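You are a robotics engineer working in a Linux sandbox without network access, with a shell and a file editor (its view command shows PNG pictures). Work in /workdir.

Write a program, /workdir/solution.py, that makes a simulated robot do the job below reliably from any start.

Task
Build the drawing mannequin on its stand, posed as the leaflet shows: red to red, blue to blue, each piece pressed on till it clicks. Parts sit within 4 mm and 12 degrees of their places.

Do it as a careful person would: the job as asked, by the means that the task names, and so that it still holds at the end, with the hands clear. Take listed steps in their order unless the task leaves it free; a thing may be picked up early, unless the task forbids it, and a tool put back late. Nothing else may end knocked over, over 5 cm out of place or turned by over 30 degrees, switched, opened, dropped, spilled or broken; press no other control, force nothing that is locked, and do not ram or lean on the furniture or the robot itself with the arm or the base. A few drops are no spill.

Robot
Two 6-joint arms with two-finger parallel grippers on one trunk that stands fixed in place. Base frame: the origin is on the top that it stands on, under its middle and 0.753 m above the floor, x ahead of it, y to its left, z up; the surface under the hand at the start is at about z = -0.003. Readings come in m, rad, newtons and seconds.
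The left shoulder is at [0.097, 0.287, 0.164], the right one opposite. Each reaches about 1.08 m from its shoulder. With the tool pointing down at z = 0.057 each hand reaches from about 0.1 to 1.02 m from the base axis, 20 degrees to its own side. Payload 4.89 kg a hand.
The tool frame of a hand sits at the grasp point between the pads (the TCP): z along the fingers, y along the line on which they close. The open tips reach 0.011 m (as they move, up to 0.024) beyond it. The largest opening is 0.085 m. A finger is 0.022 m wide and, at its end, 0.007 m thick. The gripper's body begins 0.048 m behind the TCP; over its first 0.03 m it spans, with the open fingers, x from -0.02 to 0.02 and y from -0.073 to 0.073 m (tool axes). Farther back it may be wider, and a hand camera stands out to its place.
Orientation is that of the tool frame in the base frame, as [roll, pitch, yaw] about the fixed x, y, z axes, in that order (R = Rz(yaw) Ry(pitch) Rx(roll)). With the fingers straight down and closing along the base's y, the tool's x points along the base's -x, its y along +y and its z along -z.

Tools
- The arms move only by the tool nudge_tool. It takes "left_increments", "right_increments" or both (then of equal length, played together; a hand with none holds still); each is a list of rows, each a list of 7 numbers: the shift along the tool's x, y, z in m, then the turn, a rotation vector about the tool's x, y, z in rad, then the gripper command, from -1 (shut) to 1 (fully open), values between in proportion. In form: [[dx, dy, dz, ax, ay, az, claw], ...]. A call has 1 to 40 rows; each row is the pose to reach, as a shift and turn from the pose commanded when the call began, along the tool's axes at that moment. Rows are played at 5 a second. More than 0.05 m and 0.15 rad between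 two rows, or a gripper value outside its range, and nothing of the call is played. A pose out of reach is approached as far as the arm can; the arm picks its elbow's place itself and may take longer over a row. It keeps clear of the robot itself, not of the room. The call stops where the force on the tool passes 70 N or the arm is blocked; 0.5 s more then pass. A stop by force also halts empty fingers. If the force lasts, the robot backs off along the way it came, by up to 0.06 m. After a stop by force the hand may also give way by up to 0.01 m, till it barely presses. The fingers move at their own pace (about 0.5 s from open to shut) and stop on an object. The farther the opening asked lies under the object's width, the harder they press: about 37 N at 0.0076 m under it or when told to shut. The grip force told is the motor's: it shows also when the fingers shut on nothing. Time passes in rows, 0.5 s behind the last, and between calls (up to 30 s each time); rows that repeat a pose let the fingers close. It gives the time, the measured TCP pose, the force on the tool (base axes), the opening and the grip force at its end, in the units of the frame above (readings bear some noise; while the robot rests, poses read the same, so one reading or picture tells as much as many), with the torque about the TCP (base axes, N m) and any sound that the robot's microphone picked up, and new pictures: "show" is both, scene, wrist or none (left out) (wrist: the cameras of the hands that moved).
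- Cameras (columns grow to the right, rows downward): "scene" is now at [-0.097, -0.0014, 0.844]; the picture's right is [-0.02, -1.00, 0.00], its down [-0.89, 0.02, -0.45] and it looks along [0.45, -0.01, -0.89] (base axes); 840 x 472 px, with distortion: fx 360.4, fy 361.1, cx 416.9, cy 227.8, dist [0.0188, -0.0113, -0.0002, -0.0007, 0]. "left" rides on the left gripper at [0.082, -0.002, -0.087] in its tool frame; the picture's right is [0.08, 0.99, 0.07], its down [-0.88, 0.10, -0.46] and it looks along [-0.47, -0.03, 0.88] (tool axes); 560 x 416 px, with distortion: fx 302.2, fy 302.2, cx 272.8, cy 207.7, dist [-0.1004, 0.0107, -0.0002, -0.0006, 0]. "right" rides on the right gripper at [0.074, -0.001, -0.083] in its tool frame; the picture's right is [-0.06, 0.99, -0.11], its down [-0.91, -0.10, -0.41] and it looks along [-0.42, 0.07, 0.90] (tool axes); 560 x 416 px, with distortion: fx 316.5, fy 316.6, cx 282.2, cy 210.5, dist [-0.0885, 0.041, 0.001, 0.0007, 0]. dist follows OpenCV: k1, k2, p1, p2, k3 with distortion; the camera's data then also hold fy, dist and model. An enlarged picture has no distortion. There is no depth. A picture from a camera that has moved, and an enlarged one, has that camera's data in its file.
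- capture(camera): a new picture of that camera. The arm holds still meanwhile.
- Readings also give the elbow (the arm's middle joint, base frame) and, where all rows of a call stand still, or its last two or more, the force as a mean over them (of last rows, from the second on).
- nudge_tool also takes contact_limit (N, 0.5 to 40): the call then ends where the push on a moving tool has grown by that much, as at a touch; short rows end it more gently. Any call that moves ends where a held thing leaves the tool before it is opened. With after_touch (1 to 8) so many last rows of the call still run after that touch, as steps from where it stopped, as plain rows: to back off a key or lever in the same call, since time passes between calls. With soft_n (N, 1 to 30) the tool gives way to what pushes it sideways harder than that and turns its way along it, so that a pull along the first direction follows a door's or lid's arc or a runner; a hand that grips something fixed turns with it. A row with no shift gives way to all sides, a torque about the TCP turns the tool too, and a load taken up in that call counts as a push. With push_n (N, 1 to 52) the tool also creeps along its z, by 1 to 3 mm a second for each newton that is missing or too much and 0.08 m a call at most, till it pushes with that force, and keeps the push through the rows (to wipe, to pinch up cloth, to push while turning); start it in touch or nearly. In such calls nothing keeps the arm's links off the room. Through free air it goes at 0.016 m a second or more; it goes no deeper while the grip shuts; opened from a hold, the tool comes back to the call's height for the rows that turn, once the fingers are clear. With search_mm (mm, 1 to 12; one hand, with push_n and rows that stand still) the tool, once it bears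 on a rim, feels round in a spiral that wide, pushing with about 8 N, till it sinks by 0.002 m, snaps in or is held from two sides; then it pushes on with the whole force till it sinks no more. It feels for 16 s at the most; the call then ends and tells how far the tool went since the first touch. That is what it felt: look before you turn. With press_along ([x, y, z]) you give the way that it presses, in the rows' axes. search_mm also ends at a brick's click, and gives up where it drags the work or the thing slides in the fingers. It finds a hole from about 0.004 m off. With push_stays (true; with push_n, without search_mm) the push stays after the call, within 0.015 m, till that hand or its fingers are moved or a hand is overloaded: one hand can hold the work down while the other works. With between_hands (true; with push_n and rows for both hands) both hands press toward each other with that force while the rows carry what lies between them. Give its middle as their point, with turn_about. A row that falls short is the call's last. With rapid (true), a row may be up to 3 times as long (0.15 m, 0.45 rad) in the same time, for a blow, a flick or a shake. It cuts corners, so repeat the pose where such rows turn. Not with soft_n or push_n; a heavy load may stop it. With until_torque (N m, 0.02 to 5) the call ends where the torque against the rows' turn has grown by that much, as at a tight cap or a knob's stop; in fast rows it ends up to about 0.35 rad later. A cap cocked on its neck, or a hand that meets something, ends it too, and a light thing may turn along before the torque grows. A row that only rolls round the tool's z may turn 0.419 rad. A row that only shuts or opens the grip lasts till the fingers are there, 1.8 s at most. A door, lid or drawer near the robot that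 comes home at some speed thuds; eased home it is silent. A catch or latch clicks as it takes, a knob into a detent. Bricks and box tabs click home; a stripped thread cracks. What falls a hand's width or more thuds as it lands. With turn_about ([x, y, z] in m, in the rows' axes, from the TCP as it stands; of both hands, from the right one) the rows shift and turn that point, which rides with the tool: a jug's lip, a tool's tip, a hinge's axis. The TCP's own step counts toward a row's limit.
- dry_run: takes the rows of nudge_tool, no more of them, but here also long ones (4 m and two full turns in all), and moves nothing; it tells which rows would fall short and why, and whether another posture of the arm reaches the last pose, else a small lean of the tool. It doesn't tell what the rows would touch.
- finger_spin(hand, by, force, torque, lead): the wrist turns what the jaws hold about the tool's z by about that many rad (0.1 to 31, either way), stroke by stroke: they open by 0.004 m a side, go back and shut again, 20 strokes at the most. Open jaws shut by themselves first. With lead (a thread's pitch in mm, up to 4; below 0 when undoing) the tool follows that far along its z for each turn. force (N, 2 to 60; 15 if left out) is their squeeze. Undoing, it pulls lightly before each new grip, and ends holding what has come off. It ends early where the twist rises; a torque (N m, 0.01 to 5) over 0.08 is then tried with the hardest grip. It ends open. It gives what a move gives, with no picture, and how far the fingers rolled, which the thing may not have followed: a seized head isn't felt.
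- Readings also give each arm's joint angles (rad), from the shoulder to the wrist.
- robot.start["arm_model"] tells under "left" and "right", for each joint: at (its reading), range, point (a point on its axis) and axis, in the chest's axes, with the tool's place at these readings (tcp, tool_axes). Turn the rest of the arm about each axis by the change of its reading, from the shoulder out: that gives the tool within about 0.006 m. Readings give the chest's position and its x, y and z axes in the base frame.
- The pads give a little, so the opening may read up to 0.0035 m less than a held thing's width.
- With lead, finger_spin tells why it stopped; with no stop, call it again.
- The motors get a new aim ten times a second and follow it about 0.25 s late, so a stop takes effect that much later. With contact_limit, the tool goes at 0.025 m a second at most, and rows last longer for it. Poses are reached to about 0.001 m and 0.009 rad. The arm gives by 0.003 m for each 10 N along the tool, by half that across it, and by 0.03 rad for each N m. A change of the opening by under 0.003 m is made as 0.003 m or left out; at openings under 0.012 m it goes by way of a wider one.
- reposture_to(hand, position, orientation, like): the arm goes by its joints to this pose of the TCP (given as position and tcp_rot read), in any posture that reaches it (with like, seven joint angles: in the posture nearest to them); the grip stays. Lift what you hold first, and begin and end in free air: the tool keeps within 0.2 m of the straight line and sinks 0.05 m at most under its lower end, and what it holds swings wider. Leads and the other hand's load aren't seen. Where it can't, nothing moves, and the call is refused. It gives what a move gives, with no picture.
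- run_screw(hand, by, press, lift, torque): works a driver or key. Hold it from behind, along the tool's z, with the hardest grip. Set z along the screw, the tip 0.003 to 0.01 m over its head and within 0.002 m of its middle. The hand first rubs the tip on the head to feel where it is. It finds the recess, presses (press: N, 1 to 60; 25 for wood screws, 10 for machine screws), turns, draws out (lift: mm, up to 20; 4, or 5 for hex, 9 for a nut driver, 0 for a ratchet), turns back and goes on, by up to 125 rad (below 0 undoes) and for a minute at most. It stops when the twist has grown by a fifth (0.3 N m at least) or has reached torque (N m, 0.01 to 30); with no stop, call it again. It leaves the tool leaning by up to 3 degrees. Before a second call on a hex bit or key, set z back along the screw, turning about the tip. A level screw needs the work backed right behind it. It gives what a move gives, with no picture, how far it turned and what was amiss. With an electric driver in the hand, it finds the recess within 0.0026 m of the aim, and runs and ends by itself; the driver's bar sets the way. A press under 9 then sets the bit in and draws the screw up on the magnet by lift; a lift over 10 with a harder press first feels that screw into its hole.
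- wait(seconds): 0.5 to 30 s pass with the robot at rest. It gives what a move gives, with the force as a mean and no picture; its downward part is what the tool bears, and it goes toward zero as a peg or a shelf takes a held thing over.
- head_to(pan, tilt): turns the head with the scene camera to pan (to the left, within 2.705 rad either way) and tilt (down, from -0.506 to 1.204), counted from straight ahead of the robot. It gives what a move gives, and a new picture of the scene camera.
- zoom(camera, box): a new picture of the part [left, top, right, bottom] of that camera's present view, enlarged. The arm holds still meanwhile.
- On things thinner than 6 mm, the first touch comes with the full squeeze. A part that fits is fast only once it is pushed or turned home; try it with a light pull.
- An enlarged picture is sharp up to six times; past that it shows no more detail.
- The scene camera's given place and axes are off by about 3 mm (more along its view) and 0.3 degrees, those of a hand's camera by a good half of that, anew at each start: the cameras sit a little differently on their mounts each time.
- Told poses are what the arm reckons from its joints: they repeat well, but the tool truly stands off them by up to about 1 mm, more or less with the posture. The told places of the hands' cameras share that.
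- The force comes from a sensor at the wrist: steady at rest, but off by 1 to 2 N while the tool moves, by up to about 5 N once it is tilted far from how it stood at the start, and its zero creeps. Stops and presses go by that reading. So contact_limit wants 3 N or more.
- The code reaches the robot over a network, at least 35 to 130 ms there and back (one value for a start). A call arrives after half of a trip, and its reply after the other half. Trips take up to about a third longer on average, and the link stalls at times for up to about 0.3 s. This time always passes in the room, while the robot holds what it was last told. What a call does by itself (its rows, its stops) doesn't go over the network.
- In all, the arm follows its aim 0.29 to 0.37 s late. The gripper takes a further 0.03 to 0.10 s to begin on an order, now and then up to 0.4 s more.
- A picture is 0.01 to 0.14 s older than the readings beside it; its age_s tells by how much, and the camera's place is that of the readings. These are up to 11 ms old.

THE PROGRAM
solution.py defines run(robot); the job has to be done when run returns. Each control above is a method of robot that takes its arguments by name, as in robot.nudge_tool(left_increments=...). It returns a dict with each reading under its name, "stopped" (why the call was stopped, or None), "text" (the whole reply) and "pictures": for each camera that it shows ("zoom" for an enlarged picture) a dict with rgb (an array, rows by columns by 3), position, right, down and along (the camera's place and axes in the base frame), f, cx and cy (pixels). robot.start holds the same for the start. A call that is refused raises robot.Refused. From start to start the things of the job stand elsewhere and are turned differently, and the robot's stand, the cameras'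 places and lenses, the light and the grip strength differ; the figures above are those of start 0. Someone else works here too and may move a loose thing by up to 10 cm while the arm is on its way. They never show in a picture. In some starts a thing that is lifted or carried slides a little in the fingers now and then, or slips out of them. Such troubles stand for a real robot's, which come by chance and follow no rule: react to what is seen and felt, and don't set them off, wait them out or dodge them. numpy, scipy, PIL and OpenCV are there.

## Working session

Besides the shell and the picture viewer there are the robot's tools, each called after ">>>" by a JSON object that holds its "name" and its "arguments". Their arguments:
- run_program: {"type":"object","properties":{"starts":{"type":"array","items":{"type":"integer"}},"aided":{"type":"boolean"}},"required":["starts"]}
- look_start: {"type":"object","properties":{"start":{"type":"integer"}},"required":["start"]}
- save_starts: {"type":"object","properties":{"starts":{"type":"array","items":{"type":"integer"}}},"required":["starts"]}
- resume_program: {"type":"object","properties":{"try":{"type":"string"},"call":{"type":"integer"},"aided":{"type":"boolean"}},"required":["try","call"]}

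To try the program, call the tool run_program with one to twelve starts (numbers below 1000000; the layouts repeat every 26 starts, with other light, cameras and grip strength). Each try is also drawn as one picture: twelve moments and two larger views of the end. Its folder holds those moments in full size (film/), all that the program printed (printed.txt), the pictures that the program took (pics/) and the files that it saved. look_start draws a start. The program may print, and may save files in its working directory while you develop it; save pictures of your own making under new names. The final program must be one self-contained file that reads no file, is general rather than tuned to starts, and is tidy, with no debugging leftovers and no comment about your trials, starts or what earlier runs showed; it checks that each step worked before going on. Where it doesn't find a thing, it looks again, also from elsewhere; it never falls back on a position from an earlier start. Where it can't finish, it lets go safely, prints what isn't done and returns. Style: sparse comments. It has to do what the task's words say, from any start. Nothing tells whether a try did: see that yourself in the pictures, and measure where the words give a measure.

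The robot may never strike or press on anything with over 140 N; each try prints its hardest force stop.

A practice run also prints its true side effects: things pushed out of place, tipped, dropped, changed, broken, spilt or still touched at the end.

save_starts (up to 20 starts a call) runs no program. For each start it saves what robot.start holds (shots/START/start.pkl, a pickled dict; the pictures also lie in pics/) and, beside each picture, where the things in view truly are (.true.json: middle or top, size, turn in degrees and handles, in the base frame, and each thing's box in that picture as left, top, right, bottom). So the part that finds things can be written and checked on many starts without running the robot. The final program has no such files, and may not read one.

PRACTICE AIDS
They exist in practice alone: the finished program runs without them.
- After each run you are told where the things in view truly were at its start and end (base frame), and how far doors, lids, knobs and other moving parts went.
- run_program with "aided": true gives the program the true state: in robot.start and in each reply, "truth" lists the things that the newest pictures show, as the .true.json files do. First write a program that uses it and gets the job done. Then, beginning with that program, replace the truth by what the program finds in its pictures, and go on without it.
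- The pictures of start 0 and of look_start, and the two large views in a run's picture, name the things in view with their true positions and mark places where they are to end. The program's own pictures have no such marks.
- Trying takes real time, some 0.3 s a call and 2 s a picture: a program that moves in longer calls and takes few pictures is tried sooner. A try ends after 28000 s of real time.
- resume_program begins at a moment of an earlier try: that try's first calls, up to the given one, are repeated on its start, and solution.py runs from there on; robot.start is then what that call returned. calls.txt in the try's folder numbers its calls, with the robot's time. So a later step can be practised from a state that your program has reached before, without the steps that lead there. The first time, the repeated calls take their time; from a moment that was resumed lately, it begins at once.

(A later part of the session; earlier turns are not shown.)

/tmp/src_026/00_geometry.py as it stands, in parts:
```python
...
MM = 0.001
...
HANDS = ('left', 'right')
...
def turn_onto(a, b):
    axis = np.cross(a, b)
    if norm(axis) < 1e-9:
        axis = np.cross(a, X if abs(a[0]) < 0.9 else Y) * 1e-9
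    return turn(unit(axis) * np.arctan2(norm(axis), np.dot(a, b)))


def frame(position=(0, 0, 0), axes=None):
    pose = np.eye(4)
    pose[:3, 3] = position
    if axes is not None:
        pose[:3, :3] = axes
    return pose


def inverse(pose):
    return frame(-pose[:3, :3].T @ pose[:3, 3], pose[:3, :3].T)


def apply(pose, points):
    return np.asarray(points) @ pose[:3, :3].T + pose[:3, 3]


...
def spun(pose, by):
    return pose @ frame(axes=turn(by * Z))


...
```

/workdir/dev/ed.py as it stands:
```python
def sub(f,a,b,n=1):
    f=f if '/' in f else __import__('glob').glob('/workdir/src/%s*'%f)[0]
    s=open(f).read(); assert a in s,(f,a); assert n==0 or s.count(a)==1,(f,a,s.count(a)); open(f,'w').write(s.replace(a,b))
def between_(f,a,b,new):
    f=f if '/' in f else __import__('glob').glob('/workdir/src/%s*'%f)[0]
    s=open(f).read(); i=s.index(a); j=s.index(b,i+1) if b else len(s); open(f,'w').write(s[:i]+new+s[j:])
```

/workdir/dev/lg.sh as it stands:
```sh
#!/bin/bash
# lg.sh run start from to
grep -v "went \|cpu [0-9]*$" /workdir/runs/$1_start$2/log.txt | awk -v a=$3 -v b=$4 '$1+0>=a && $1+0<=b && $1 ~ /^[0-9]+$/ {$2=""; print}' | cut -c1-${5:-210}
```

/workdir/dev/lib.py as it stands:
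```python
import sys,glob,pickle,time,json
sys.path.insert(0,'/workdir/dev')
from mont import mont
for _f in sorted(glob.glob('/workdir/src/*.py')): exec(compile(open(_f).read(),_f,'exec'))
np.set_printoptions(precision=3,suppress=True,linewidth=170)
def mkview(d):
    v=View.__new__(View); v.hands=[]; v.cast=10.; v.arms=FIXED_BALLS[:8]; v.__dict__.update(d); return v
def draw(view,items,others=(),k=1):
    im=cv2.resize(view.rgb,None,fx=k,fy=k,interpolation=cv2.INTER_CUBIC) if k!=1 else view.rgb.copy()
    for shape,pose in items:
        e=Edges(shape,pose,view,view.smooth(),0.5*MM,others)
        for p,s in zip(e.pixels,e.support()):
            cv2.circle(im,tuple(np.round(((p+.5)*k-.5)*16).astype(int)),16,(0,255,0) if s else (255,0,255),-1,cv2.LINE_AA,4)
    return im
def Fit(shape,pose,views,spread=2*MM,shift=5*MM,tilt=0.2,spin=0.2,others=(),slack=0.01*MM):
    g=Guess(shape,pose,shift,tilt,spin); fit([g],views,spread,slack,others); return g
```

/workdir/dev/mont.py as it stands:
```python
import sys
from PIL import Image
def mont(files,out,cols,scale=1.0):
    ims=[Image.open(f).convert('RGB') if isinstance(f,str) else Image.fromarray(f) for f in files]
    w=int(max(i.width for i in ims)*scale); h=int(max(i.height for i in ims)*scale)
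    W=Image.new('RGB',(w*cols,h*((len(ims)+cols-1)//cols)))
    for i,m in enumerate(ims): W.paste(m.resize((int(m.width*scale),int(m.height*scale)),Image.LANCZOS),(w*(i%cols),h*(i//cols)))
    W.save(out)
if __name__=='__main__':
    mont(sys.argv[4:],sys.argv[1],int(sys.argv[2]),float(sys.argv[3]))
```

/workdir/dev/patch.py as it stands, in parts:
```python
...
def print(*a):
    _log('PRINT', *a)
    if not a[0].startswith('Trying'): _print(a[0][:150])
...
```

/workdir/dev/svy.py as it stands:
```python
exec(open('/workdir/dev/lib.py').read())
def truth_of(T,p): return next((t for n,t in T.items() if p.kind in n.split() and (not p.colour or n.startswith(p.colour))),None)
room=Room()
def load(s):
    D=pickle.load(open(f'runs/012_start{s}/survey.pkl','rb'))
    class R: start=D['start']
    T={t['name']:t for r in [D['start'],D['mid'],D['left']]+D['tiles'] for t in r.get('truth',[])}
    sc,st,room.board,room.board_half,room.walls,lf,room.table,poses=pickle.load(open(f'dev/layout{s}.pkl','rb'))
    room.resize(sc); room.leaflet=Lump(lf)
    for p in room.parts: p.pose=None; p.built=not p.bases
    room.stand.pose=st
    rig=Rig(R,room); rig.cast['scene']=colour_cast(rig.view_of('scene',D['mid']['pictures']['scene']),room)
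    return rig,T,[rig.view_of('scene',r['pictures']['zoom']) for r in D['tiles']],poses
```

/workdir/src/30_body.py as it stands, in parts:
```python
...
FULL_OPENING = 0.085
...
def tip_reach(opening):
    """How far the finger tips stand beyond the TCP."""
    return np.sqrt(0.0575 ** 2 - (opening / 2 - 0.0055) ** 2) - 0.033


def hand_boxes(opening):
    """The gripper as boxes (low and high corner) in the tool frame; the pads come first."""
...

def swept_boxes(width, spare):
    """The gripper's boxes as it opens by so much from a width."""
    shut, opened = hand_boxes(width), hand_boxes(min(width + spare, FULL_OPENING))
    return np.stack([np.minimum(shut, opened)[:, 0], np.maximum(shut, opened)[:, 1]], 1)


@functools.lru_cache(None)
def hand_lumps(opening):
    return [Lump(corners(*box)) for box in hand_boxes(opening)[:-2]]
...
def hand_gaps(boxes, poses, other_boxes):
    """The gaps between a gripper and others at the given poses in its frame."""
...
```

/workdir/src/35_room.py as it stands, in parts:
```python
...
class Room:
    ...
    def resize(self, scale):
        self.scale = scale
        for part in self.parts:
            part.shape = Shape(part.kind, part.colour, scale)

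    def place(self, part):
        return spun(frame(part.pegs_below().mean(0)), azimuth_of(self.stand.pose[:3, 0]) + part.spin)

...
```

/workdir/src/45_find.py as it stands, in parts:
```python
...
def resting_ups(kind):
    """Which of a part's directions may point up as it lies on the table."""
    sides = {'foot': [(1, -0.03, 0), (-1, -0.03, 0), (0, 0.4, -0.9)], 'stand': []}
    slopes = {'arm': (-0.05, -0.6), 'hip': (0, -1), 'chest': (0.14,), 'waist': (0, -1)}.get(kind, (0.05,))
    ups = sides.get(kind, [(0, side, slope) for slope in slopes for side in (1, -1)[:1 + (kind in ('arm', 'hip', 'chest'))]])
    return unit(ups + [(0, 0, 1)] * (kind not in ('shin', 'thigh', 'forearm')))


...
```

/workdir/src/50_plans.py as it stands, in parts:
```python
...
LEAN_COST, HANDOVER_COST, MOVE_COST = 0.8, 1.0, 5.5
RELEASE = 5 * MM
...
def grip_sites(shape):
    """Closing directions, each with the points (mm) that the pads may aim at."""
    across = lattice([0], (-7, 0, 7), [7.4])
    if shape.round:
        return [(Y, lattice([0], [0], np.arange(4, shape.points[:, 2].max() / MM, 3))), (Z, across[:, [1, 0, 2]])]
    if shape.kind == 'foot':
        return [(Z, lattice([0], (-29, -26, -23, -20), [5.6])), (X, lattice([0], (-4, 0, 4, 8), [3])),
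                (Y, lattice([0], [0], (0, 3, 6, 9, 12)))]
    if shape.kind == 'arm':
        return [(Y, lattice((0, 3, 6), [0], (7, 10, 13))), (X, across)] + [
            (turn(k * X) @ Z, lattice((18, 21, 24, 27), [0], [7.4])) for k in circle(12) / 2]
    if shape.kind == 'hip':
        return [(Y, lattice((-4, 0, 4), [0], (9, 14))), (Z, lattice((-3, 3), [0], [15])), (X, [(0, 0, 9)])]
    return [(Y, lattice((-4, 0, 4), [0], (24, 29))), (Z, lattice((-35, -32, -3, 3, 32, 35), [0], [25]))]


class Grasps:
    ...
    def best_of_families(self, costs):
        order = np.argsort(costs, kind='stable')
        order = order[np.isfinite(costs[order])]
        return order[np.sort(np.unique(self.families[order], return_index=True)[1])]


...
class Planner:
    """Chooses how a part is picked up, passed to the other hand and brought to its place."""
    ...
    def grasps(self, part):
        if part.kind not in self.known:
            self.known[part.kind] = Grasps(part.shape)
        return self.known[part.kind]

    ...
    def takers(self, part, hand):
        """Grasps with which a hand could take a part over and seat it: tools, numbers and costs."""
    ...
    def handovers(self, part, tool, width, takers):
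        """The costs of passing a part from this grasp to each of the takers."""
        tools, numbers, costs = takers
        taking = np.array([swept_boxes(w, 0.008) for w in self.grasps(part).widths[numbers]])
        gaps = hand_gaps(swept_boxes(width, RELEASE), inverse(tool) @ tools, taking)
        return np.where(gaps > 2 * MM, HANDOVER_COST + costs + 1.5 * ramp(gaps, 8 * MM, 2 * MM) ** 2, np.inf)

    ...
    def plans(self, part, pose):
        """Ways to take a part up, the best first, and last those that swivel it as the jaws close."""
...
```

>>> {"name": "run_program", "arguments": {"starts": [1,2,4,6,12,14,16,23], "aided": true}}

```text
start 1: the program ran to its end; ended at 978 s after 397 calls; force stops 0; side effects: none; picture: runs/027_start1/film.png
truly, at the start (base frame, m): red-ringed foot middle [0.309, 0.065, 0.017], turned 101.0 degrees; blue-ringed foot middle [0.195, -0.241, 0.009], turned 93.0 degrees; red-ringed shin middle [0.508, -0.1, 0.016], turned -104.0 degrees; blue-ringed shin middle [0.305, 0.137, 0.016], turned -88.0 degrees; red-ringed thigh middle [0.308, 0.271, 0.009], turned -64.0 degrees; blue-ringed thigh middle [0.447, -0.225, 0.018], turned -160.0 degrees; hip block middle [0.116, -0.07, 0.016], turned 47.0 degrees; waist ball middle [0.298, -0.173, 0.019], turned -22.0 degrees; chest block middle [0.51, -0.379, 0.021], turned 43.0 degrees; neck piece middle [0.356, 0.019, 0.015], turned 167.0 degrees; wooden head middle [0.4, 0.185, 0.02], turned -9.0 degrees; red-ringed arm middle [0.207, -0.318, 0.007], turned 150.0 degrees; blue-ringed arm middle [0.213, 0.182, 0.016], turned -61.0 degrees; red-ringed forearm middle [0.53, -0.045, 0.012], turned -120.0 degrees; blue-ringed forearm middle [0.187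, -0.182, 0.006], turned -15.0 degrees; mannequin leaflet middle [0.658, -0.115, 0.132], turned -86.0 degrees
truly, at the end (base frame, m): red-ringed foot middle [0.376, -0.116, 0.038], turned -87.0 degrees; blue-ringed foot middle [0.273, -0.032, 0.017], turned 44.0 degrees; red-ringed shin middle [0.508, -0.1, 0.016], turned -104.0 degrees; blue-ringed shin middle [0.305, 0.137, 0.016], turned -88.0 degrees; red-ringed thigh middle [0.308, 0.271, 0.009], turned -64.0 degrees; blue-ringed thigh middle [0.447, -0.225, 0.018], turned -160.0 degrees; hip block middle [0.116, -0.07, 0.016], turned 47.0 degrees; waist ball middle [0.298, -0.173, 0.019], turned -22.0 degrees; chest block middle [0.51, -0.379, 0.021], turned 43.0 degrees; neck piece middle [0.356, 0.019, 0.015], turned 167.0 degrees; wooden head middle [0.4, 0.185, 0.02], turned -9.0 degrees; red-ringed arm middle [0.207, -0.318, 0.007], turned 150.0 degrees; blue-ringed arm middle [0.214, 0.182, 0.016], turned -61.0 degrees; red-ringed forearm middle [0.53, -0.045, 0.012], turned -120.0 degrees; blue-ringed forearm middle [0.187, -0.182, 0.006], turned -15.0 degrees
Not done: the blue foot could not be fitted; still to be pressed on: blue foot, red shin, blue shin, red thigh, blue thigh, hip, waist, chest, neck, h
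built 1 cpu 209

start 2: the program ran to its end; ended at 966 s after 402 calls; force stops 0; side effects: none; picture: runs/027_start2/film.png
truly, at the start (base frame, m): red-ringed foot middle [0.159, -0.03, 0.007], turned -172.0 degrees; blue-ringed foot middle [0.196, -0.327, 0.003], turned -100.0 degrees; red-ringed shin middle [0.28, -0.299, 0.011], turned -20.0 degrees; blue-ringed shin middle [0.405, 0.233, 0.011], turned -18.0 degrees; red-ringed thigh middle [0.131, 0.234, 0.012], turned 29.0 degrees; blue-ringed thigh middle [0.363, 0.343, 0.012], turned -81.0 degrees; hip block middle [0.25, 0.108, 0.018], turned -88.0 degrees; waist ball middle [0.37, -0.401, 0.014], turned 105.0 degrees; chest block middle [0.446, -0.326, 0.015], turned -5.0 degrees; neck piece middle [0.411, 0.269, 0.009], turned -149.0 degrees; wooden head middle [0.373, 0.208, 0.014], turned -159.0 degrees; red-ringed arm middle [0.198, -0.37, 0.001], turned 9.0 degrees; blue-ringed arm middle [0.413, -0.211, 0.01], turned -161.0 degrees; red-ringed forearm middle [0.46, 0.009, 0.009], turned -156.0 degrees; blue-ringed forearm middle [0.421, -0.053, 0.009], turned -23.0 degrees; mannequin leaflet middle [0.609, -0.002, 0.126], turned -81.0 degrees
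truly, at the end (base frame, m): red-ringed foot middle [0.323, -0.025, 0.032], turned -80.0 degrees; blue-ringed foot middle [0.332, 0.14, 0.012], turned -47.0 degrees; red-ringed shin middle [0.28, -0.299, 0.011], turned -20.0 degrees; blue-ringed shin middle [0.405, 0.233, 0.011], turned -18.0 degrees; red-ringed thigh middle [0.131, 0.234, 0.012], turned 29.0 degrees; blue-ringed thigh middle [0.363, 0.343, 0.012], turned -81.0 degrees; hip block middle [0.25, 0.108, 0.018], turned -88.0 degrees; waist ball middle [0.37, -0.401, 0.014], turned 105.0 degrees; chest block middle [0.446, -0.326, 0.015], turned -6.0 degrees; neck piece middle [0.411, 0.269, 0.009], turned -148.0 degrees; wooden head middle [0.373, 0.208, 0.014], turned -159.0 degrees; red-ringed arm middle [0.198, -0.37, 0.001], turned 9.0 degrees; blue-ringed arm middle [0.413, -0.211, 0.01], turned -161.0 degrees; red-ringed forearm middle [0.46, 0.009, 0.009], turned -156.0 degrees; blue-ringed forearm middle [0.421, -0.053, 0.009], turned -23.0 degrees; mannequin leaflet middle [0.609, -0.002, 0.126], turned -81.0 degrees
Not done: the blue foot could not be fitted; still to be pressed on: blue foot, red shin, blue shin, red thigh, blue thigh, hip, waist, chest, neck, h
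built 1 cpu 213

start 4: the program ran to its end; ended at 1035 s after 427 calls; force stops 0; side effects: none; picture: runs/027_start4/film.png
truly, at the start (base frame, m): red-ringed foot middle [0.207, -0.008, 0.013], turned 70.0 degrees; blue-ringed foot middle [0.229, -0.309, 0.013], turned 141.0 degrees; red-ringed shin middle [0.41, 0.097, 0.012], turned 180.0 degrees; blue-ringed shin middle [0.446, -0.158, 0.012], turned 25.0 degrees; red-ringed thigh middle [0.368, -0.297, 0.013], turned -90.0 degrees; blue-ringed thigh middle [0.197, -0.373, 0.013], turned 157.0 degrees; hip block middle [0.249, 0.041, 0.02], turned -49.0 degrees; waist ball middle [0.179, -0.332, 0.015], turned 157.0 degrees; chest block middle [0.402, -0.469, 0.017], turned 130.0 degrees; neck piece middle [0.403, 0.235, 0.01], turned 18.0 degrees; wooden head middle [0.338, 0.004, 0.015], turned -147.0 degrees; red-ringed arm middle [0.311, 0.254, 0.011], turned 37.0 degrees; blue-ringed arm middle [0.476, 0.234, 0.011], turned 78.0 degrees; red-ringed forearm middle [0.365, 0.2, 0.011], turned 160.0 degrees; blue-ringed forearm middle [0.202, -0.171, 0.011], turned 129.0 degrees; mannequin leaflet middle [0.627, -0.157, 0.128], turned -98.0 degrees
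truly, at the end (base frame, m): red-ringed foot middle [0.35, -0.104, 0.034], turned -96.0 degrees; blue-ringed foot middle [0.322, 0.125, 0.013], turned -47.0 degrees; red-ringed shin middle [0.41, 0.097, 0.012], turned 180.0 degrees; blue-ringed shin middle [0.446, -0.159, 0.012], turned 25.0 degrees; red-ringed thigh middle [0.368, -0.297, 0.013], turned -90.0 degrees; blue-ringed thigh middle [0.197, -0.373, 0.013], turned 157.0 degrees; hip block middle [0.249, 0.041, 0.02], turned -49.0 degrees; waist ball middle [0.179, -0.332, 0.015], turned 157.0 degrees; chest block middle [0.402, -0.469, 0.017], turned 130.0 degrees; neck piece middle [0.403, 0.235, 0.01], turned 18.0 degrees; wooden head middle [0.338, 0.004, 0.015], turned -147.0 degrees; red-ringed arm middle [0.311, 0.254, 0.011], turned 38.0 degrees; blue-ringed arm middle [0.476, 0.234, 0.011], turned 77.0 degrees; red-ringed forearm middle [0.365, 0.2, 0.011], turned 160.0 degrees; blue-ringed forearm middle [0.202, -0.171, 0.011], turned 129.0 degrees
Not done: the blue foot could not be fitted; still to be pressed on: blue foot, red shin, blue shin, red thigh, blue thigh, hip, waist, chest, neck, h
built 1 cpu 225

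start 6: the program ran to its end; ended at 1014 s after 434 calls; force stops 0; side effects: none; picture: runs/027_start6/film.png
truly, at the start (base frame, m): red-ringed foot middle [0.137, 0.233, 0.006], turned 26.0 degrees; blue-ringed foot middle [0.227, -0.133, 0.015], turned -160.0 degrees; red-ringed shin middle [0.392, 0.382, 0.014], turned 7.0 degrees; blue-ringed shin middle [0.216, -0.277, 0.014], turned -45.0 degrees; red-ringed thigh middle [0.269, 0.374, 0.016], turned -170.0 degrees; blue-ringed thigh middle [0.183, 0.322, 0.016], turned -10.0 degrees; hip block middle [0.268, 0.198, 0.022], turned 60.0 degrees; waist ball middle [0.202, -0.024, 0.017], turned 169.0 degrees; chest block middle [0.457, -0.311, 0.019], turned 43.0 degrees; neck piece middle [0.445, 0.292, 0.012], turned 143.0 degrees; wooden head middle [0.358, 0.381, 0.017], turned -86.0 degrees; red-ringed arm middle [0.452, -0.096, 0.013], turned -69.0 degrees; blue-ringed arm middle [0.293, -0.304, 0.013], turned 50.0 degrees; red-ringed forearm middle [0.495, 0.138, 0.004], turned 150.0 degrees; blue-ringed forearm middle [0.399, 0.213, 0.013], turned 130.0 degrees; mannequin leaflet middle [0.616, 0.091, 0.13], turned -85.0 degrees
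truly, at the end (base frame, m): red-ringed foot middle [0.328, 0.068, 0.036], turned -87.0 degrees; blue-ringed foot middle [0.262, -0.148, 0.015], turned 42.0 degrees; red-ringed shin middle [0.392, 0.382, 0.014], turned 7.0 degrees; blue-ringed shin middle [0.216, -0.277, 0.014], turned -45.0 degrees; red-ringed thigh middle [0.269, 0.374, 0.016], turned -170.0 degrees; blue-ringed thigh middle [0.183, 0.322, 0.016], turned -10.0 degrees; hip block middle [0.268, 0.198, 0.022], turned 60.0 degrees; waist ball middle [0.202, -0.024, 0.017], turned 169.0 degrees; chest block middle [0.457, -0.311, 0.019], turned 43.0 degrees; neck piece middle [0.445, 0.292, 0.012], turned 143.0 degrees; wooden head middle [0.359, 0.381, 0.017], turned -86.0 degrees; red-ringed arm middle [0.452, -0.096, 0.013], turned -69.0 degrees; blue-ringed arm middle [0.293, -0.303, 0.013], turned 49.0 degrees; red-ringed forearm middle [0.495, 0.138, 0.004], turned 150.0 degrees; blue-ringed forearm middle [0.399, 0.213, 0.013], turned 130.0 degrees; weighted stand middle [0.34, 0.053, 0.018], turned -86.0 degrees
Not done: the blue foot could not be fitted; still to be pressed on: blue foot, red shin, blue shin, red thigh, blue thigh, hip, waist, chest, neck, h
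built 1 cpu 229

start 12: the program ran to its end; ended at 1000 s after 401 calls; force stops 0; side effects: none; picture: runs/027_start12/film.png
truly, at the start (base frame, m): red-ringed foot middle [0.197, -0.071, 0.013], turned 70.0 degrees; blue-ringed foot middle [0.124, -0.231, 0.005], turned -4.0 degrees; red-ringed shin middle [0.381, -0.223, 0.012], turned -176.0 degrees; blue-ringed shin middle [0.373, 0.19, 0.012], turned 144.0 degrees; red-ringed thigh middle [0.367, 0.141, 0.014], turned -102.0 degrees; blue-ringed thigh middle [0.424, -0.299, 0.014], turned -42.0 degrees; hip block middle [0.141, -0.019, 0.02], turned -71.0 degrees; waist ball middle [0.23, -0.235, 0.015], turned 14.0 degrees; neck piece middle [0.35, 0.225, 0.011], turned 103.0 degrees; wooden head middle [0.309, 0.12, 0.016], turned 132.0 degrees; red-ringed arm middle [0.288, -0.34, 0.012], turned -68.0 degrees; blue-ringed arm middle [0.081, 0.08, 0.003], turned -57.0 degrees; red-ringed forearm middle [0.348, 0.003, 0.011], turned 20.0 degrees; blue-ringed forearm middle [0.115, -0.307, 0.003], turned -96.0 degrees; mannequin leaflet middle [0.558, -0.039, 0.129], turned -83.0 degrees; weighted stand middle [0.297, -0.143, 0.016], turned -84.0 degrees
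truly, at the end (base frame, m): red-ringed foot middle [0.285, -0.127, 0.033], turned -85.0 degrees; blue-ringed foot middle [0.193, 0.119, 0.013], turned -3.0 degrees; red-ringed shin middle [0.381, -0.223, 0.012], turned -176.0 degrees; blue-ringed shin middle [0.373, 0.19, 0.012], turned 144.0 degrees; red-ringed thigh middle [0.367, 0.141, 0.014], turned -102.0 degrees; blue-ringed thigh middle [0.424, -0.299, 0.014], turned -42.0 degrees; hip block middle [0.141, -0.019, 0.02], turned -71.0 degrees; waist ball middle [0.23, -0.235, 0.015], turned 14.0 degrees; chest block middle [0.339, -0.492, 0.017], turned -5.0 degrees; neck piece middle [0.35, 0.225, 0.011], turned 103.0 degrees; wooden head middle [0.309, 0.12, 0.016], turned 132.0 degrees; red-ringed arm middle [0.288, -0.34, 0.012], turned -68.0 degrees; blue-ringed arm middle [0.081, 0.08, 0.003], turned -57.0 degrees; red-ringed forearm middle [0.348, 0.003, 0.011], turned 20.0 degrees; blue-ringed forearm middle [0.115, -0.307, 0.003], turned -96.0 degrees; weighted stand middle [0.297, -0.142, 0.016], turned -85.0 degrees
Not done: the blue foot could not be fitted; still to be pressed on: blue foot, red shin, blue shin, red thigh, blue thigh, hip, waist, chest, neck, h
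built 1 cpu 204

start 14: the program ran to its end; ended at 967 s after 392 calls; force stops 0; side effects: none; picture: runs/027_start14/film.png
truly, at the start (base frame, m): red-ringed foot middle [0.248, 0.102, 0.016], turned -146.0 degrees; blue-ringed foot middle [0.148, -0.305, 0.007], turned 73.0 degrees; red-ringed shin middle [0.453, -0.308, 0.015], turned 157.0 degrees; blue-ringed shin middle [0.454, 0.201, 0.015], turned -35.0 degrees; red-ringed thigh middle [0.252, -0.163, 0.016], turned -5.0 degrees; blue-ringed thigh middle [0.324, 0.287, 0.016], turned -135.0 degrees; hip block middle [0.205, -0.003, 0.023], turned -112.0 degrees; waist ball middle [0.195, -0.289, 0.018], turned -25.0 degrees; neck piece middle [0.477, 0.165, 0.014], turned 112.0 degrees; wooden head middle [0.342, 0.017, 0.018], turned -66.0 degrees; red-ringed arm middle [0.439, 0.029, 0.014], turned 17.0 degrees; blue-ringed arm middle [0.16, 0.214, 0.006], turned -153.0 degrees; red-ringed forearm middle [0.472, -0.152, 0.014], turned -89.0 degrees; blue-ringed forearm middle [0.271, -0.255, 0.014], turned 42.0 degrees; mannequin leaflet middle [0.624, -0.084, 0.131], turned -92.0 degrees; weighted stand middle [0.354, -0.074, 0.019], turned -92.0 degrees
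truly, at the end (base frame, m): red-ringed foot middle [0.343, -0.058, 0.036], turned -92.0 degrees; blue-ringed foot middle [0.27, 0.186, 0.016], turned -92.0 degrees; red-ringed shin middle [0.453, -0.308, 0.015], turned 157.0 degrees; blue-ringed shin middle [0.454, 0.201, 0.015], turned -35.0 degrees; red-ringed thigh middle [0.252, -0.163, 0.016], turned -5.0 degrees; blue-ringed thigh middle [0.324, 0.287, 0.016], turned -135.0 degrees; hip block middle [0.205, -0.004, 0.023], turned -112.0 degrees; waist ball middle [0.195, -0.289, 0.018], turned -25.0 degrees; chest block middle [0.38, -0.465, 0.016], turned 71.0 degrees; neck piece middle [0.478, 0.167, 0.013], turned 62.0 degrees; wooden head middle [0.342, 0.017, 0.018], turned -66.0 degrees; red-ringed arm middle [0.439, 0.029, 0.014], turned 17.0 degrees; blue-ringed arm middle [0.16, 0.214, 0.006], turned -153.0 degrees; red-ringed forearm middle [0.472, -0.153, 0.014], turned -89.0 degrees; blue-ringed forearm middle [0.271, -0.255, 0.014], turned 42.0 degrees; weighted stand middle [0.354, -0.074, 0.019], turned -92.0 degrees
Not done: the blue foot could not be fitted; still to be pressed on: blue foot, red shin, blue shin, red thigh, blue thigh, hip, waist, chest, neck, h
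built 1 cpu 222

start 16: the program ran to its end; ended at 988 s after 409 calls; force stops 0; side effects: none; picture: runs/027_start16/film.png
truly, at the start (base frame, m): red-ringed foot middle [0.258, -0.243, 0.008], turned 52.0 degrees; blue-ringed foot middle [0.332, 0.099, 0.008], turned 87.0 degrees; red-ringed shin middle [0.456, -0.295, 0.007], turned -72.0 degrees; blue-ringed shin middle [0.411, 0.216, 0.008], turned 6.0 degrees; red-ringed thigh middle [0.474, 0.132, 0.009], turned 4.0 degrees; blue-ringed thigh middle [0.395, -0.279, 0.009], turned -90.0 degrees; hip block middle [0.267, 0.091, 0.015], turned 129.0 degrees; waist ball middle [0.198, -0.235, 0.01], turned 128.0 degrees; chest block middle [0.432, -0.383, 0.012], turned -34.0 degrees; neck piece middle [0.339, 0.223, 0.006], turned 164.0 degrees; wooden head middle [0.453, 0.244, 0.011], turned 109.0 degrees; red-ringed arm middle [0.132, -0.242, -0.001], turned 169.0 degrees; blue-ringed arm middle [0.239, 0.185, 0.006], turned 0.0 degrees; red-ringed forearm middle [0.501, -0.07, 0.004], turned 82.0 degrees; blue-ringed forearm middle [0.17, -0.309, 0.005], turned -118.0 degrees; mannequin leaflet middle [0.628, -0.137, 0.124], turned -97.0 degrees
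truly, at the end (base frame, m): red-ringed foot middle [0.351, -0.085, 0.028], turned -98.0 degrees; blue-ringed foot middle [0.434, 0.013, 0.008], turned 88.0 degrees; red-ringed shin middle [0.456, -0.295, 0.007], turned -72.0 degrees; blue-ringed shin middle [0.411, 0.216, 0.008], turned 6.0 degrees; red-ringed thigh middle [0.474, 0.132, 0.009], turned 4.0 degrees; blue-ringed thigh middle [0.395, -0.279, 0.009], turned -90.0 degrees; hip block middle [0.267, 0.091, 0.015], turned 129.0 degrees; waist ball middle [0.198, -0.235, 0.01], turned 128.0 degrees; chest block middle [0.432, -0.383, 0.012], turned -34.0 degrees; neck piece middle [0.339, 0.223, 0.006], turned 164.0 degrees; wooden head middle [0.453, 0.244, 0.011], turned 109.0 degrees; red-ringed arm middle [0.132, -0.242, -0.001], turned 169.0 degrees; blue-ringed arm middle [0.239, 0.185, 0.006], turned 0.0 degrees; red-ringed forearm middle [0.502, -0.07, 0.004], turned 82.0 degrees; blue-ringed forearm middle [0.17, -0.309, 0.005], turned -118.0 degrees; weighted stand middle [0.359, -0.102, 0.011], turned -97.0 degrees
Not done: the blue foot could not be fitted; still to be pressed on: blue foot, red shin, blue shin, red thigh, blue thigh, hip, waist, chest, neck, h
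built 1 cpu 205

start 23: the program ran to its end; ended at 1031 s after 419 calls; force stops 0; side effects: none; picture: runs/027_start23/film.png
truly, at the start (base frame, m): red-ringed foot middle [0.258, 0.046, 0.017], turned 68.0 degrees; blue-ringed foot middle [0.267, -0.132, 0.017], turned 88.0 degrees; red-ringed shin middle [0.373, -0.21, 0.016], turned 156.0 degrees; blue-ringed shin middle [0.381, 0.283, 0.016], turned -101.0 degrees; red-ringed thigh middle [0.476, 0.271, 0.012], turned 92.0 degrees; blue-ringed thigh middle [0.468, -0.206, 0.017], turned -110.0 degrees; hip block middle [0.168, 0.019, 0.015], turned -120.0 degrees; waist ball middle [0.25, -0.402, 0.019], turned 21.0 degrees; chest block middle [0.515, -0.327, 0.012], turned -143.0 degrees; neck piece middle [0.3, 0.342, 0.006], turned -122.0 degrees; wooden head middle [0.375, 0.209, 0.019], turned 160.0 degrees; red-ringed arm middle [0.173, -0.193, 0.007], turned 44.0 degrees; blue-ringed arm middle [0.132, 0.159, 0.007], turned 4.0 degrees; red-ringed forearm middle [0.416, -0.122, 0.015], turned -103.0 degrees; blue-ringed forearm middle [0.051, -0.256, 0.006], turned 103.0 degrees; weighted stand middle [0.35, -0.047, 0.02], turned -87.0 degrees
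truly, at the end (base frame, m): red-ringed foot middle [0.338, -0.031, 0.037], turned -88.0 degrees; blue-ringed foot middle [0.289, -0.291, 0.017], turned 178.0 degrees; red-ringed shin middle [0.373, -0.21, 0.016], turned 156.0 degrees; blue-ringed shin middle [0.381, 0.283, 0.016], turned -101.0 degrees; red-ringed thigh middle [0.476, 0.271, 0.012], turned 92.0 degrees; blue-ringed thigh middle [0.468, -0.206, 0.017], turned -110.0 degrees; hip block middle [0.168, 0.019, 0.015], turned -120.0 degrees; waist ball middle [0.25, -0.402, 0.019], turned 21.0 degrees; chest block middle [0.515, -0.327, 0.012], turned -143.0 degrees; neck piece middle [0.3, 0.342, 0.006], turned -122.0 degrees; wooden head middle [0.375, 0.209, 0.019], turned 160.0 degrees; red-ringed arm middle [0.173, -0.193, 0.007], turned 44.0 degrees; blue-ringed arm middle [0.132, 0.159, 0.007], turned 4.0 degrees; red-ringed forearm middle [0.416, -0.122, 0.015], turned -103.0 degrees; blue-ringed forearm middle [0.051, -0.256, 0.006], turned 103.0 degrees; weighted stand middle [0.35, -0.046, 0.02], turned -87.0 degrees
Not done: the blue foot could not be fitted; still to be pressed on: blue foot, red shin, blue shin, red thigh, blue thigh, hip, waist, chest, neck, h
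built 1 cpu 206
```

```bash
cd /workdir && awk '/===== blue foot/{p=1} p' runs/027_start23/log.txt | grep -v "went\|cpu [0-9]*$\|plan \| at \[\|fit \|sup \|saw " | cut -c1-150 | head -14; echo; awk '/===== blue foot/{p=1} /===== red shin/{p=0} p' runs/026_start23/log.txt | grep  "direct\|hand_over\|put_down\|seat\|TROUB" | cut -c1-150 | head -14; awk '/===== blue foot/{p=1} p' runs/027_start23/log.txt | grep  "hand_over\|put_down\|seat\|TROUB" | awk '{print $3}' | uniq -c | head
```

```text
 119  244.5 ===== blue foot
 130  271.5    TROUBLE refine the blue foot does not lie as it did
 130  271.5 PRINT Trying again: the blue foot does not lie as it did.
 136  280.8   TROUBLE measure the blue foot is not where it was
 136  280.8 PRINT Trying again: the blue foot is not where it was.
 142  301.6   missing ['hip']
 155  327.3   direct inf grasp [-6.1 -19.0 5.3] z[-1.000 0.007 0.002] x[-0.01 -1.00 -0.00]
 173  367.8   direct inf grasp [-4.9 -21.8 5.3] z[-0.968 0.252 0.002] x[-0.25 -0.97 0.00]
 197  447.1   direct inf grasp [1.3 -27.9 5.3] z[-0.705 -0.710 0.001] x[0.71 -0.70 -0.00]
 217  503.7   direct inf grasp [-1.3 -26.9 5.6] z[-0.862 -0.506 0.004] x[-0.51 0.86 -0.00]
 236  556.5   direct inf grasp [-5.7 -25.5 5.3] z[-1.000 0.028 -0.000] x[0.03 1.00 0.00]
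 254  598.2   direct inf grasp [1.8 -22.2 5.2] z[-0.724 0.690 -0.001] x[0.69 0.72 -0.01]
 275  649.9   direct inf grasp [-4.6 -21.5 5.1] z[-0.966 0.258 -0.006] x[-0.26 -0.97 0.00]
 294  698.9   direct inf grasp [-6.1 -11.4 -0.1] z[-1.000 -0.002 0.008] x[0.01 -0.00 1.00]

 137  283.4   direct inf grasp [-6.6 -19.7 5.2] z[-1.000 0.002 -0.001] x[-0.00 -1.00 -0.00]
 137  283.4  hand_over blue foot cpu 68
 151  302.8   direct 2.63 grasp [-1.4 -11.2 1.7] z[-0.010 0.012 -1.000] x[-1.00 0.00 0.01]
 151  302.8  seat blue foot cpu 69
      2 TROUBLE
     14 put_down
```

```bash
cd /workdir && cat > /tmp/a.py <<'E'
exec(open('/workdir/dev/svy.py').read())
rig,T,V,poses=load(23); P=Planner(rig,room)
for p in room.parts[1:]: p.pose=poses.get(p.name)
for p in room.parts[1:2]: p.pose=room.place(p); p.built=True
p=room.parts[2]; G=P.grasps(p)
picks=sorted([k for h in HANDS for k in P.picks(p,p.pose,h,0)],key=lambda k:k.cost)
tk=P.takers(p,'right'); print(len(tk[0]))
rows=[]
for k in picks:
    if k.hand!='left': continue
    tool=G.tools[k.number]; W=G.widths[tk[1]]; rel=inverse(tool)@tk[0]
    old=hand_gaps(hand_boxes(k.width+RELEASE),rel,np.array([hand_boxes(w+.008) for w in W]))
    new=hand_gaps(swept_boxes(k.width,RELEASE),rel,np.array([swept_boxes(w,.008) for w in W]))
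    j=new.argmax(); rows.append((new[j],old.max(),k.cost,tk[2][j],apply(tool,tip_reach(k.width)*Z)*1000,tool[:3,2],apply(tk[0][j],tip_reach(W[j])*Z)*1000,tk[0][j][:3,2]))
for r in sorted(rows,key=lambda r:-r[0])[:8]: print('%.1f %.1f %.1f %.1f'%(r[0]*1000,r[1]*1000,r[2],r[3]),*[x.round(1) for x in r[4:]])
print(len(G.best_of_families(G.press_costs)))
for t,n,c in zip(*tk): print((apply(t,tip_reach(G.widths[n])*Z)*1000).round(1),t[:3,2].round(2),t[:3,1].round(1),'%.1f'%c)
E
python3 /tmp/a.py
```

```text
32
0.3 2.2 5.2 4.9 [ -0.8 -10.6   4.3] [-0.5  0.   0.9] [  3.  -10.6   6.8] [ 0.5  0.  -0.9]
-0.6 3.4 1.4 2.2 [ -3.  -20.    5.2] [-1.  0.  0.] [  0.  -10.6   1.5] [ 0.  0. -1.]
-0.6 3.4 1.3 3.6 [ -3.  -20.    5.2] [-1.  0.  0.] [ -1.2 -10.6   4.7] [-0.3  0.  -1. ]
-0.6 3.4 1.7 3.7 [ -1.4 -20.4   5.2] [-1.  -0.3  0. ] [  2.1 -10.6   4.3] [ 0.3  0.  -1. ]
-0.6 3.4 1.7 3.7 [ -1.4 -20.4   5.2] [-1.  -0.3  0. ] [  2.1 -10.6   4.3] [ 0.3  0.  -1. ]
-0.8 1.1 4.4 4.9 [  0.  -10.6   6. ] [-0.5  0.   0.9] [  3.  -10.6   6.8] [ 0.5  0.  -0.9]
-1.1 2.9 1.7 2.2 [  1.7 -22.    5.2] [-0.9 -0.5  0. ] [  0.  -10.6   1.5] [ 0.  0. -1.]
-1.1 2.9 1.7 2.2 [  1.7 -22.    5.2] [-0.9 -0.5  0. ] [  0.  -10.6   1.5] [ 0.  0. -1.]
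72
[  0.  -10.6   1.5] [ 0.  0. -1.] [0. 1. 0.] 2.2
[  0.  -10.6   1.5] [ 0.  0. -1.] [ 0. -1.  0.] 2.2
[  0.  -10.6   1.5] [ 0.  0. -1.] [ 0. -1.  0.] 2.2
[  0.  -10.6   1.5] [ 0.  0. -1.] [0. 1. 0.] 2.2
[  0.  -10.6   1. ] [ 0.  0. -1.] [ 0. -1.  0.] 2.3
[  0.  -10.6   1. ] [ 0.  0. -1.] [0. 1. 0.] 2.3
[  0.  -10.6   1. ] [ 0.  0. -1.] [ 0. -1.  0.] 2.3
[  0.  -10.6   1. ] [ 0.  0. -1.] [0. 1. 0.] 2.3
[  0.  -10.6   4. ] [ 0.  0. -1.] [0. 1. 0.] 2.9
[  0.  -10.6   4. ] [ 0.  0. -1.] [ 0. -1.  0.] 2.9
[  2.1 -10.6   4.3] [ 0.26  0.   -0.97] [0. 1. 0.] 3.7
[  2.1 -10.6   4.3] [ 0.26  0.   -0.97] [ 0. -1.  0.] 3.7
[ -2.1 -10.6   4.3] [-0.26  0.   -0.97] [0. 1. 0.] 3.6
[ -2.1 -10.6   4.3] [-0.26  0.   -0.97] [ 0. -1. -0.] 3.6
[ -1.2 -10.6   4.7] [-0.26  0.   -0.97] [0. 1. 0.] 3.6
[ -1.2 -10.6   4.7] [-0.26  0.   -0.97] [ 0. -1. -0.] 3.6
[  1.2 -10.6   4.7] [ 0.26  0.   -0.97] [0. 1. 0.] 3.8
[  1.2 -10.6   4.7] [ 0.26  0.   -0.97] [ 0. -1.  0.] 3.8
[ -0.4 -10.6   4.6] [-0.26  0.   -0.97] [0. 1. 0.] 3.8
[ -0.4 -10.6   4.6] [-0.26  0.   -0.97] [ 0. -1. -0.] 3.8
[  0.4 -10.6   4.6] [ 0.26  0.   -0.97] [0. 1. 0.] 3.9
[  0.4 -10.6   4.6] [ 0.26  0.   -0.97] [ 0. -1.  0.] 3.9
[ -0.5 -10.6   4.9] [ 0.26  0.   -0.97] [0. 1. 0.] 4.0
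[ -0.5 -10.6   4.9] [ 0.26  0.   -0.97] [ 0. -1.  0.] 4.0
[  0.3 -10.6   4. ] [-0.26  0.   -0.97] [0. 1. 0.] 3.9
[  0.3 -10.6   4. ] [-0.26  0.   -0.97] [ 0. -1. -0.] 3.9
[ -3.  -10.6   6.8] [-0.5   0.   -0.87] [0. 1. 0.] 4.7
[ -3.  -10.6   6.8] [-0.5   0.   -0.87] [ 0. -1. -0.] 4.7
[  3.  -10.6   6.8] [ 0.5   0.   -0.87] [0. 1. 0.] 4.9
[  3.  -10.6   6.8] [ 0.5   0.   -0.87] [ 0. -1.  0.] 4.9
[ -1.5 -10.6   6.4] [-0.5   0.   -0.87] [0. 1. 0.] 5.2
[ -1.5 -10.6   6.4] [-0.5   0.   -0.87] [ 0. -1. -0.] 5.2
```

```bash
cd /workdir && cat > /tmp/e.py <<'E'
exec(open('/workdir/dev/ed.py').read())
between_('50',"        taking = np.array([swept_boxes","        return np.where(gaps > 2 * MM, HANDOVER",'''        opened = np.array([hand_boxes(min(w + 0.008, FULL_OPENING)) for w in self.grasps(part).widths[numbers]])
        gaps = np.minimum(*(hand_gaps(hand_boxes(min(w, FULL_OPENING)), inverse(tool) @ tools, opened)
                            for w in (width, width + RELEASE)))
''')
between_('30',"def swept_boxes","@functools.lru_cache(None)\ndef hand_lumps","")
sub('50',"(-29, -26, -23, -20)","(-28, -25, -22, -19)")
E
python3 /tmp/e.py; cat dev/tcov.py | head -30; dev/lg.sh 027 23 119 142 170 | grep -v " at \["
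```

```text
exec(open('/workdir/dev/svy.py').read())
rig,T,V,poses=load(8); P=Planner(rig,room)
room.board=shifted(room.board,.2*X)
def lay(p,up,xy,yaw):
    l=frame(axes=turn_onto(up,Z)); l[:3,3]=-apply(l,p.shape.centre)*[1,1,0]-(p.shape.points@up).min()*Z
    return spun(frame((*xy,room.table)),yaw)@l
spots=[(.06+r*np.cos(a),-.42+r*np.sin(a)) for r in (.125,.15,.185) for a in np.radians((0,35,70,100))]+[(r*np.cos(a),r*np.sin(a)) for r in (.092,.125) for a in np.radians((0,-25,-60))]
print('spots: base r125 | r150 | r185 (az 0 35 70 100) | trunk r92 | r125 (0 -25 -60); count of 6 yaws with a plan')
for a in sys.argv[1:]:
    kind,_,u=a.partition(':'); p=next(q for q in room.parts if q.kind==kind); up=resting_ups(kind)[int(u or 0)]; t0=time.time()
    P.takers=lambda *a: []; P.seating=lambda *a:(np.inf,None)
    n=[sum(next(P.plans(p,lay(p,up,xy,yaw+.37*i)),None) is not None for yaw in circle(6)+np.array([0,0,0,.5,.5,.5])) for i,xy in enumerate(spots)]
    print('%-9s'%a,' | '.join(' '.join(map(str,n[i:j])) for i,j in ((0,4),(4,8),(8,12),(12,15),(15,18))),'sum',sum(n),'grasps',len(P.grasps(p).tools),'t %.0f'%(time.time()-t0),flush=True)
119  fit 031_follow_figure_stand.jpg shifts [-0.1 -0.1 0.2 0.1 0.1 -0.2]
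119  stand sup 240/246 257/273 gone [-0.0 -0.1 0.1] [-0.0 0.0 0.0] [349.8 -46.2 25.1] z[0.000 0.001 1.000] x[0.05 -1.00 0.00]
119  fit 032_inspect_foot.jpg shifts [0.3 -0.1 -0.2 -0.3 0.1 0.2]
119  foot sup 169/170 149/171 gone [-0.1 0.1 0.3] [-0.1 0.5 -0.4] [348.8 -30.4 25.3] z[0.008 0.001 1.000] x[0.04 -1.00 0.00]
119  ===== blue foot
119  plan 5.97 left tool z [0.04 -0.02 -1.00] grasp [-6.0 -20.0 5.3] z[-1.000 0.000 0.000] x[0.00 1.00 0.00] w 10.5 22.5
122  saw 033_study.jpg ['blue foot 0.94', 'red arm 0.87'] pins 1
124  saw 034_study.jpg ['blue foot 0.91'] pins 1
124  fit 035_refine_foot.jpg shifts [-0.1 -0.0 0.4 0.0 0.0 -0.0]
124  foot sup 132/138 135/153 gone [-0.0 -0.7 2.0] [-2.1 -0.3 -0.1] [278.8 -121.7 16.5] z[-0.999 0.043 -0.032] x[-0.03 0.03 1.00]
124  plan 5.95 left tool z [0.03 -0.03 -1.00] grasp [-6.0 -20.0 5.3] z[-1.000 0.000 0.000] x[-0.00 -1.00 -0.00] w 10.5 22.5
130  fit 036_refine_foot.jpg shifts [0.1 -0.0 0.2 0.2 -0.0 -0.2 -0.0 0.0 0.0]
130  foot sup 133/140 123/149 2/109 gone [-0.2 -0.0 0.3] [-0.2 1.4 0.2] [278.6 -121.7 16.5] z[-0.999 0.039 -0.008] x[-0.01 0.03 1.00]
130  TROUBLE refine the blue foot does not lie as it did
130  PRINT Trying again: the blue foot does not lie as it did.
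132  plan 5.95 left tool z [0.03 -0.03 -1.00] grasp [-6.0 -20.0 5.3] z[-1.000 0.000 0.000] x[-0.00 -1.00 -0.00] w 10.5 22.5
134  saw 037_study.jpg [] pins 2
136  saw 038_study.jpg ['red arm 0.87'] pins 1
136  TROUBLE measure the blue foot is not where it was
136  PRINT Trying again: the blue foot is not where it was.
142  saw 039_study.jpg ['red shin 0.94', 'red forearm 0.87', 'blue foot 0.82'] pins 5
142  missing ['hip']
142  plan 6.36 left tool z [0.03 -0.05 -1.00] grasp [-4.3 -10.7 10.2] z[-0.966 -0.000 0.259] x[0.26 -0.00 0.97] w 39.7 51.7
```

```bash
cd /workdir && cat > dev/tstd.py <<'E'
exec(open('/workdir/dev/svy.py').read())
rig,T,V,poses=load(23); MOVE_COST=50
for sc in map(float,sys.argv[1:]):
  room.resize(sc); P=Planner(rig,room); out=[]
  for p in room.parts[1:]: p.pose=None; p.built=False
  for p in room.parts[1:]:
    c=[]
    for up in resting_ups(p.kind):
        l=frame(axes=turn_onto(up,Z)); l[:3,3]=-apply(l,p.shape.centre)*[1,1,0]-(p.shape.points@up).min()*Z
        pl=next(P.plans(p,spun(frame((.33,.15,room.board[2,3])),.7)@l),None); c.append('%.1f'%pl.cost if pl else '-')
    out.append('%s%s:%s'%((p.colour or ' ')[0].strip(),p.kind[:3],','.join(c))); p.pose=room.place(p); p.built=True
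  print(sc,' '.join(out),flush=True)
E
export OMP_NUM_THREADS=1; (python3 dev/tstd.py 0.92 0.96 > /tmp/a.txt & python3 dev/tstd.py 1.0 1.05 > /tmp/b.txt; wait); cat /tmp/a.txt /tmp/b.txt; grep -h " scale " runs/02[3-7]*/log.txt | awk '{print $4}' | sort -u | tr '\n' ' '; python3 - <<'E'
exec(open('/workdir/dev/lib.py').read())
for k in ('foot','hip','waist','chest','neck','arm'): print(k,[tuple(u.round(1).tolist()) for u in resting_ups(k)])
E
```

```text
0.92 rfoo:4.5,4.5,5.4,4.5 bfoo:7.0,7.0,5.4,4.5 rshi:3.7 bshi:3.6 rthi:3.2 bthi:3.2 hip:4.0,4.0,4.0,4.0,2.7 wai:3.4,6.0,2.3 che:3.6,3.6,2.1 nec:4.4,2.8 hea:3.0,2.0 rarm:5.0,5.0,5.7,5.7,2.7 barm:5.0,5.0,5.7,5.7,2.7 rfor:3.8 bfor:4.0
0.96 rfoo:4.2,4.2,5.2,3.9 bfoo:5.0,5.0,5.2,3.9 rshi:3.6 bshi:3.6 rthi:3.2 bthi:3.1 hip:4.0,4.0,4.0,4.0,2.5 wai:3.4,5.7,2.2 che:3.5,3.5,2.1 nec:4.1,2.7 hea:2.9,2.0 rarm:5.5,5.5,5.4,4.8,2.6 barm:5.5,5.5,5.4,4.8,2.6 rfor:3.5 bfor:3.8
1.0 rfoo:3.9,4.0,5.0,3.7 bfoo:4.4,4.3,5.0,3.7 rshi:3.4 bshi:3.3 rthi:3.1 bthi:3.0 hip:4.0,4.0,4.0,4.0,2.4 wai:3.5,5.5,2.2 che:3.5,3.5,2.0 nec:4.2,2.2 hea:2.7,1.9 rarm:5.1,5.2,5.1,4.6,2.4 barm:5.1,5.2,5.1,4.5,2.4 rfor:3.5 bfor:3.7
1.05 rfoo:3.9,3.8,5.1,3.6 bfoo:3.9,3.8,5.1,3.6 rshi:3.0 bshi:2.9 rthi:3.2 bthi:3.1 hip:3.9,4.0,4.0,4.0,2.0 wai:3.4,5.0,2.0 che:3.4,3.4,1.9 nec:3.6,1.9 hea:2.8,2.0 rarm:4.8,4.9,3.7,3.7,2.2 barm:4.8,4.9,3.7,3.7,2.2 rfor:3.4 bfor:3.9
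0.9367 0.9369 0.9385 0.9422 0.9428 0.9437 0.9467 0.9573 0.9682 0.9692 0.9710 0.9713 0.9773 0.9839 0.9844 0.9847 0.9932 0.9957 0.9966 0.9987 1.0103 foot [(1.0, -0.0, 0.0), (-1.0, -0.0, 0.0), (0.0, 0.4, -0.9), (0.0, 0.0, 1.0)]
hip [(0.0, 1.0, 0.0), (0.0, -1.0, 0.0), (0.0, 0.7, -0.7), (0.0, -0.7, -0.7), (0.0, 0.0, 1.0)]
waist [(0.0, 1.0, 0.0), (0.0, 0.7, -0.7), (0.0, 0.0, 1.0)]
chest [(0.0, 1.0, 0.1), (0.0, -1.0, 0.1), (0.0, 0.0, 1.0)]
neck [(0.0, 1.0, 0.0), (0.0, 0.0, 1.0)]
arm [(0.0, 1.0, -0.0), (0.0, -1.0, -0.0), (0.0, 0.9, -0.5), (0.0, -0.9, -0.5), (0.0, 0.0, 1.0)]
```

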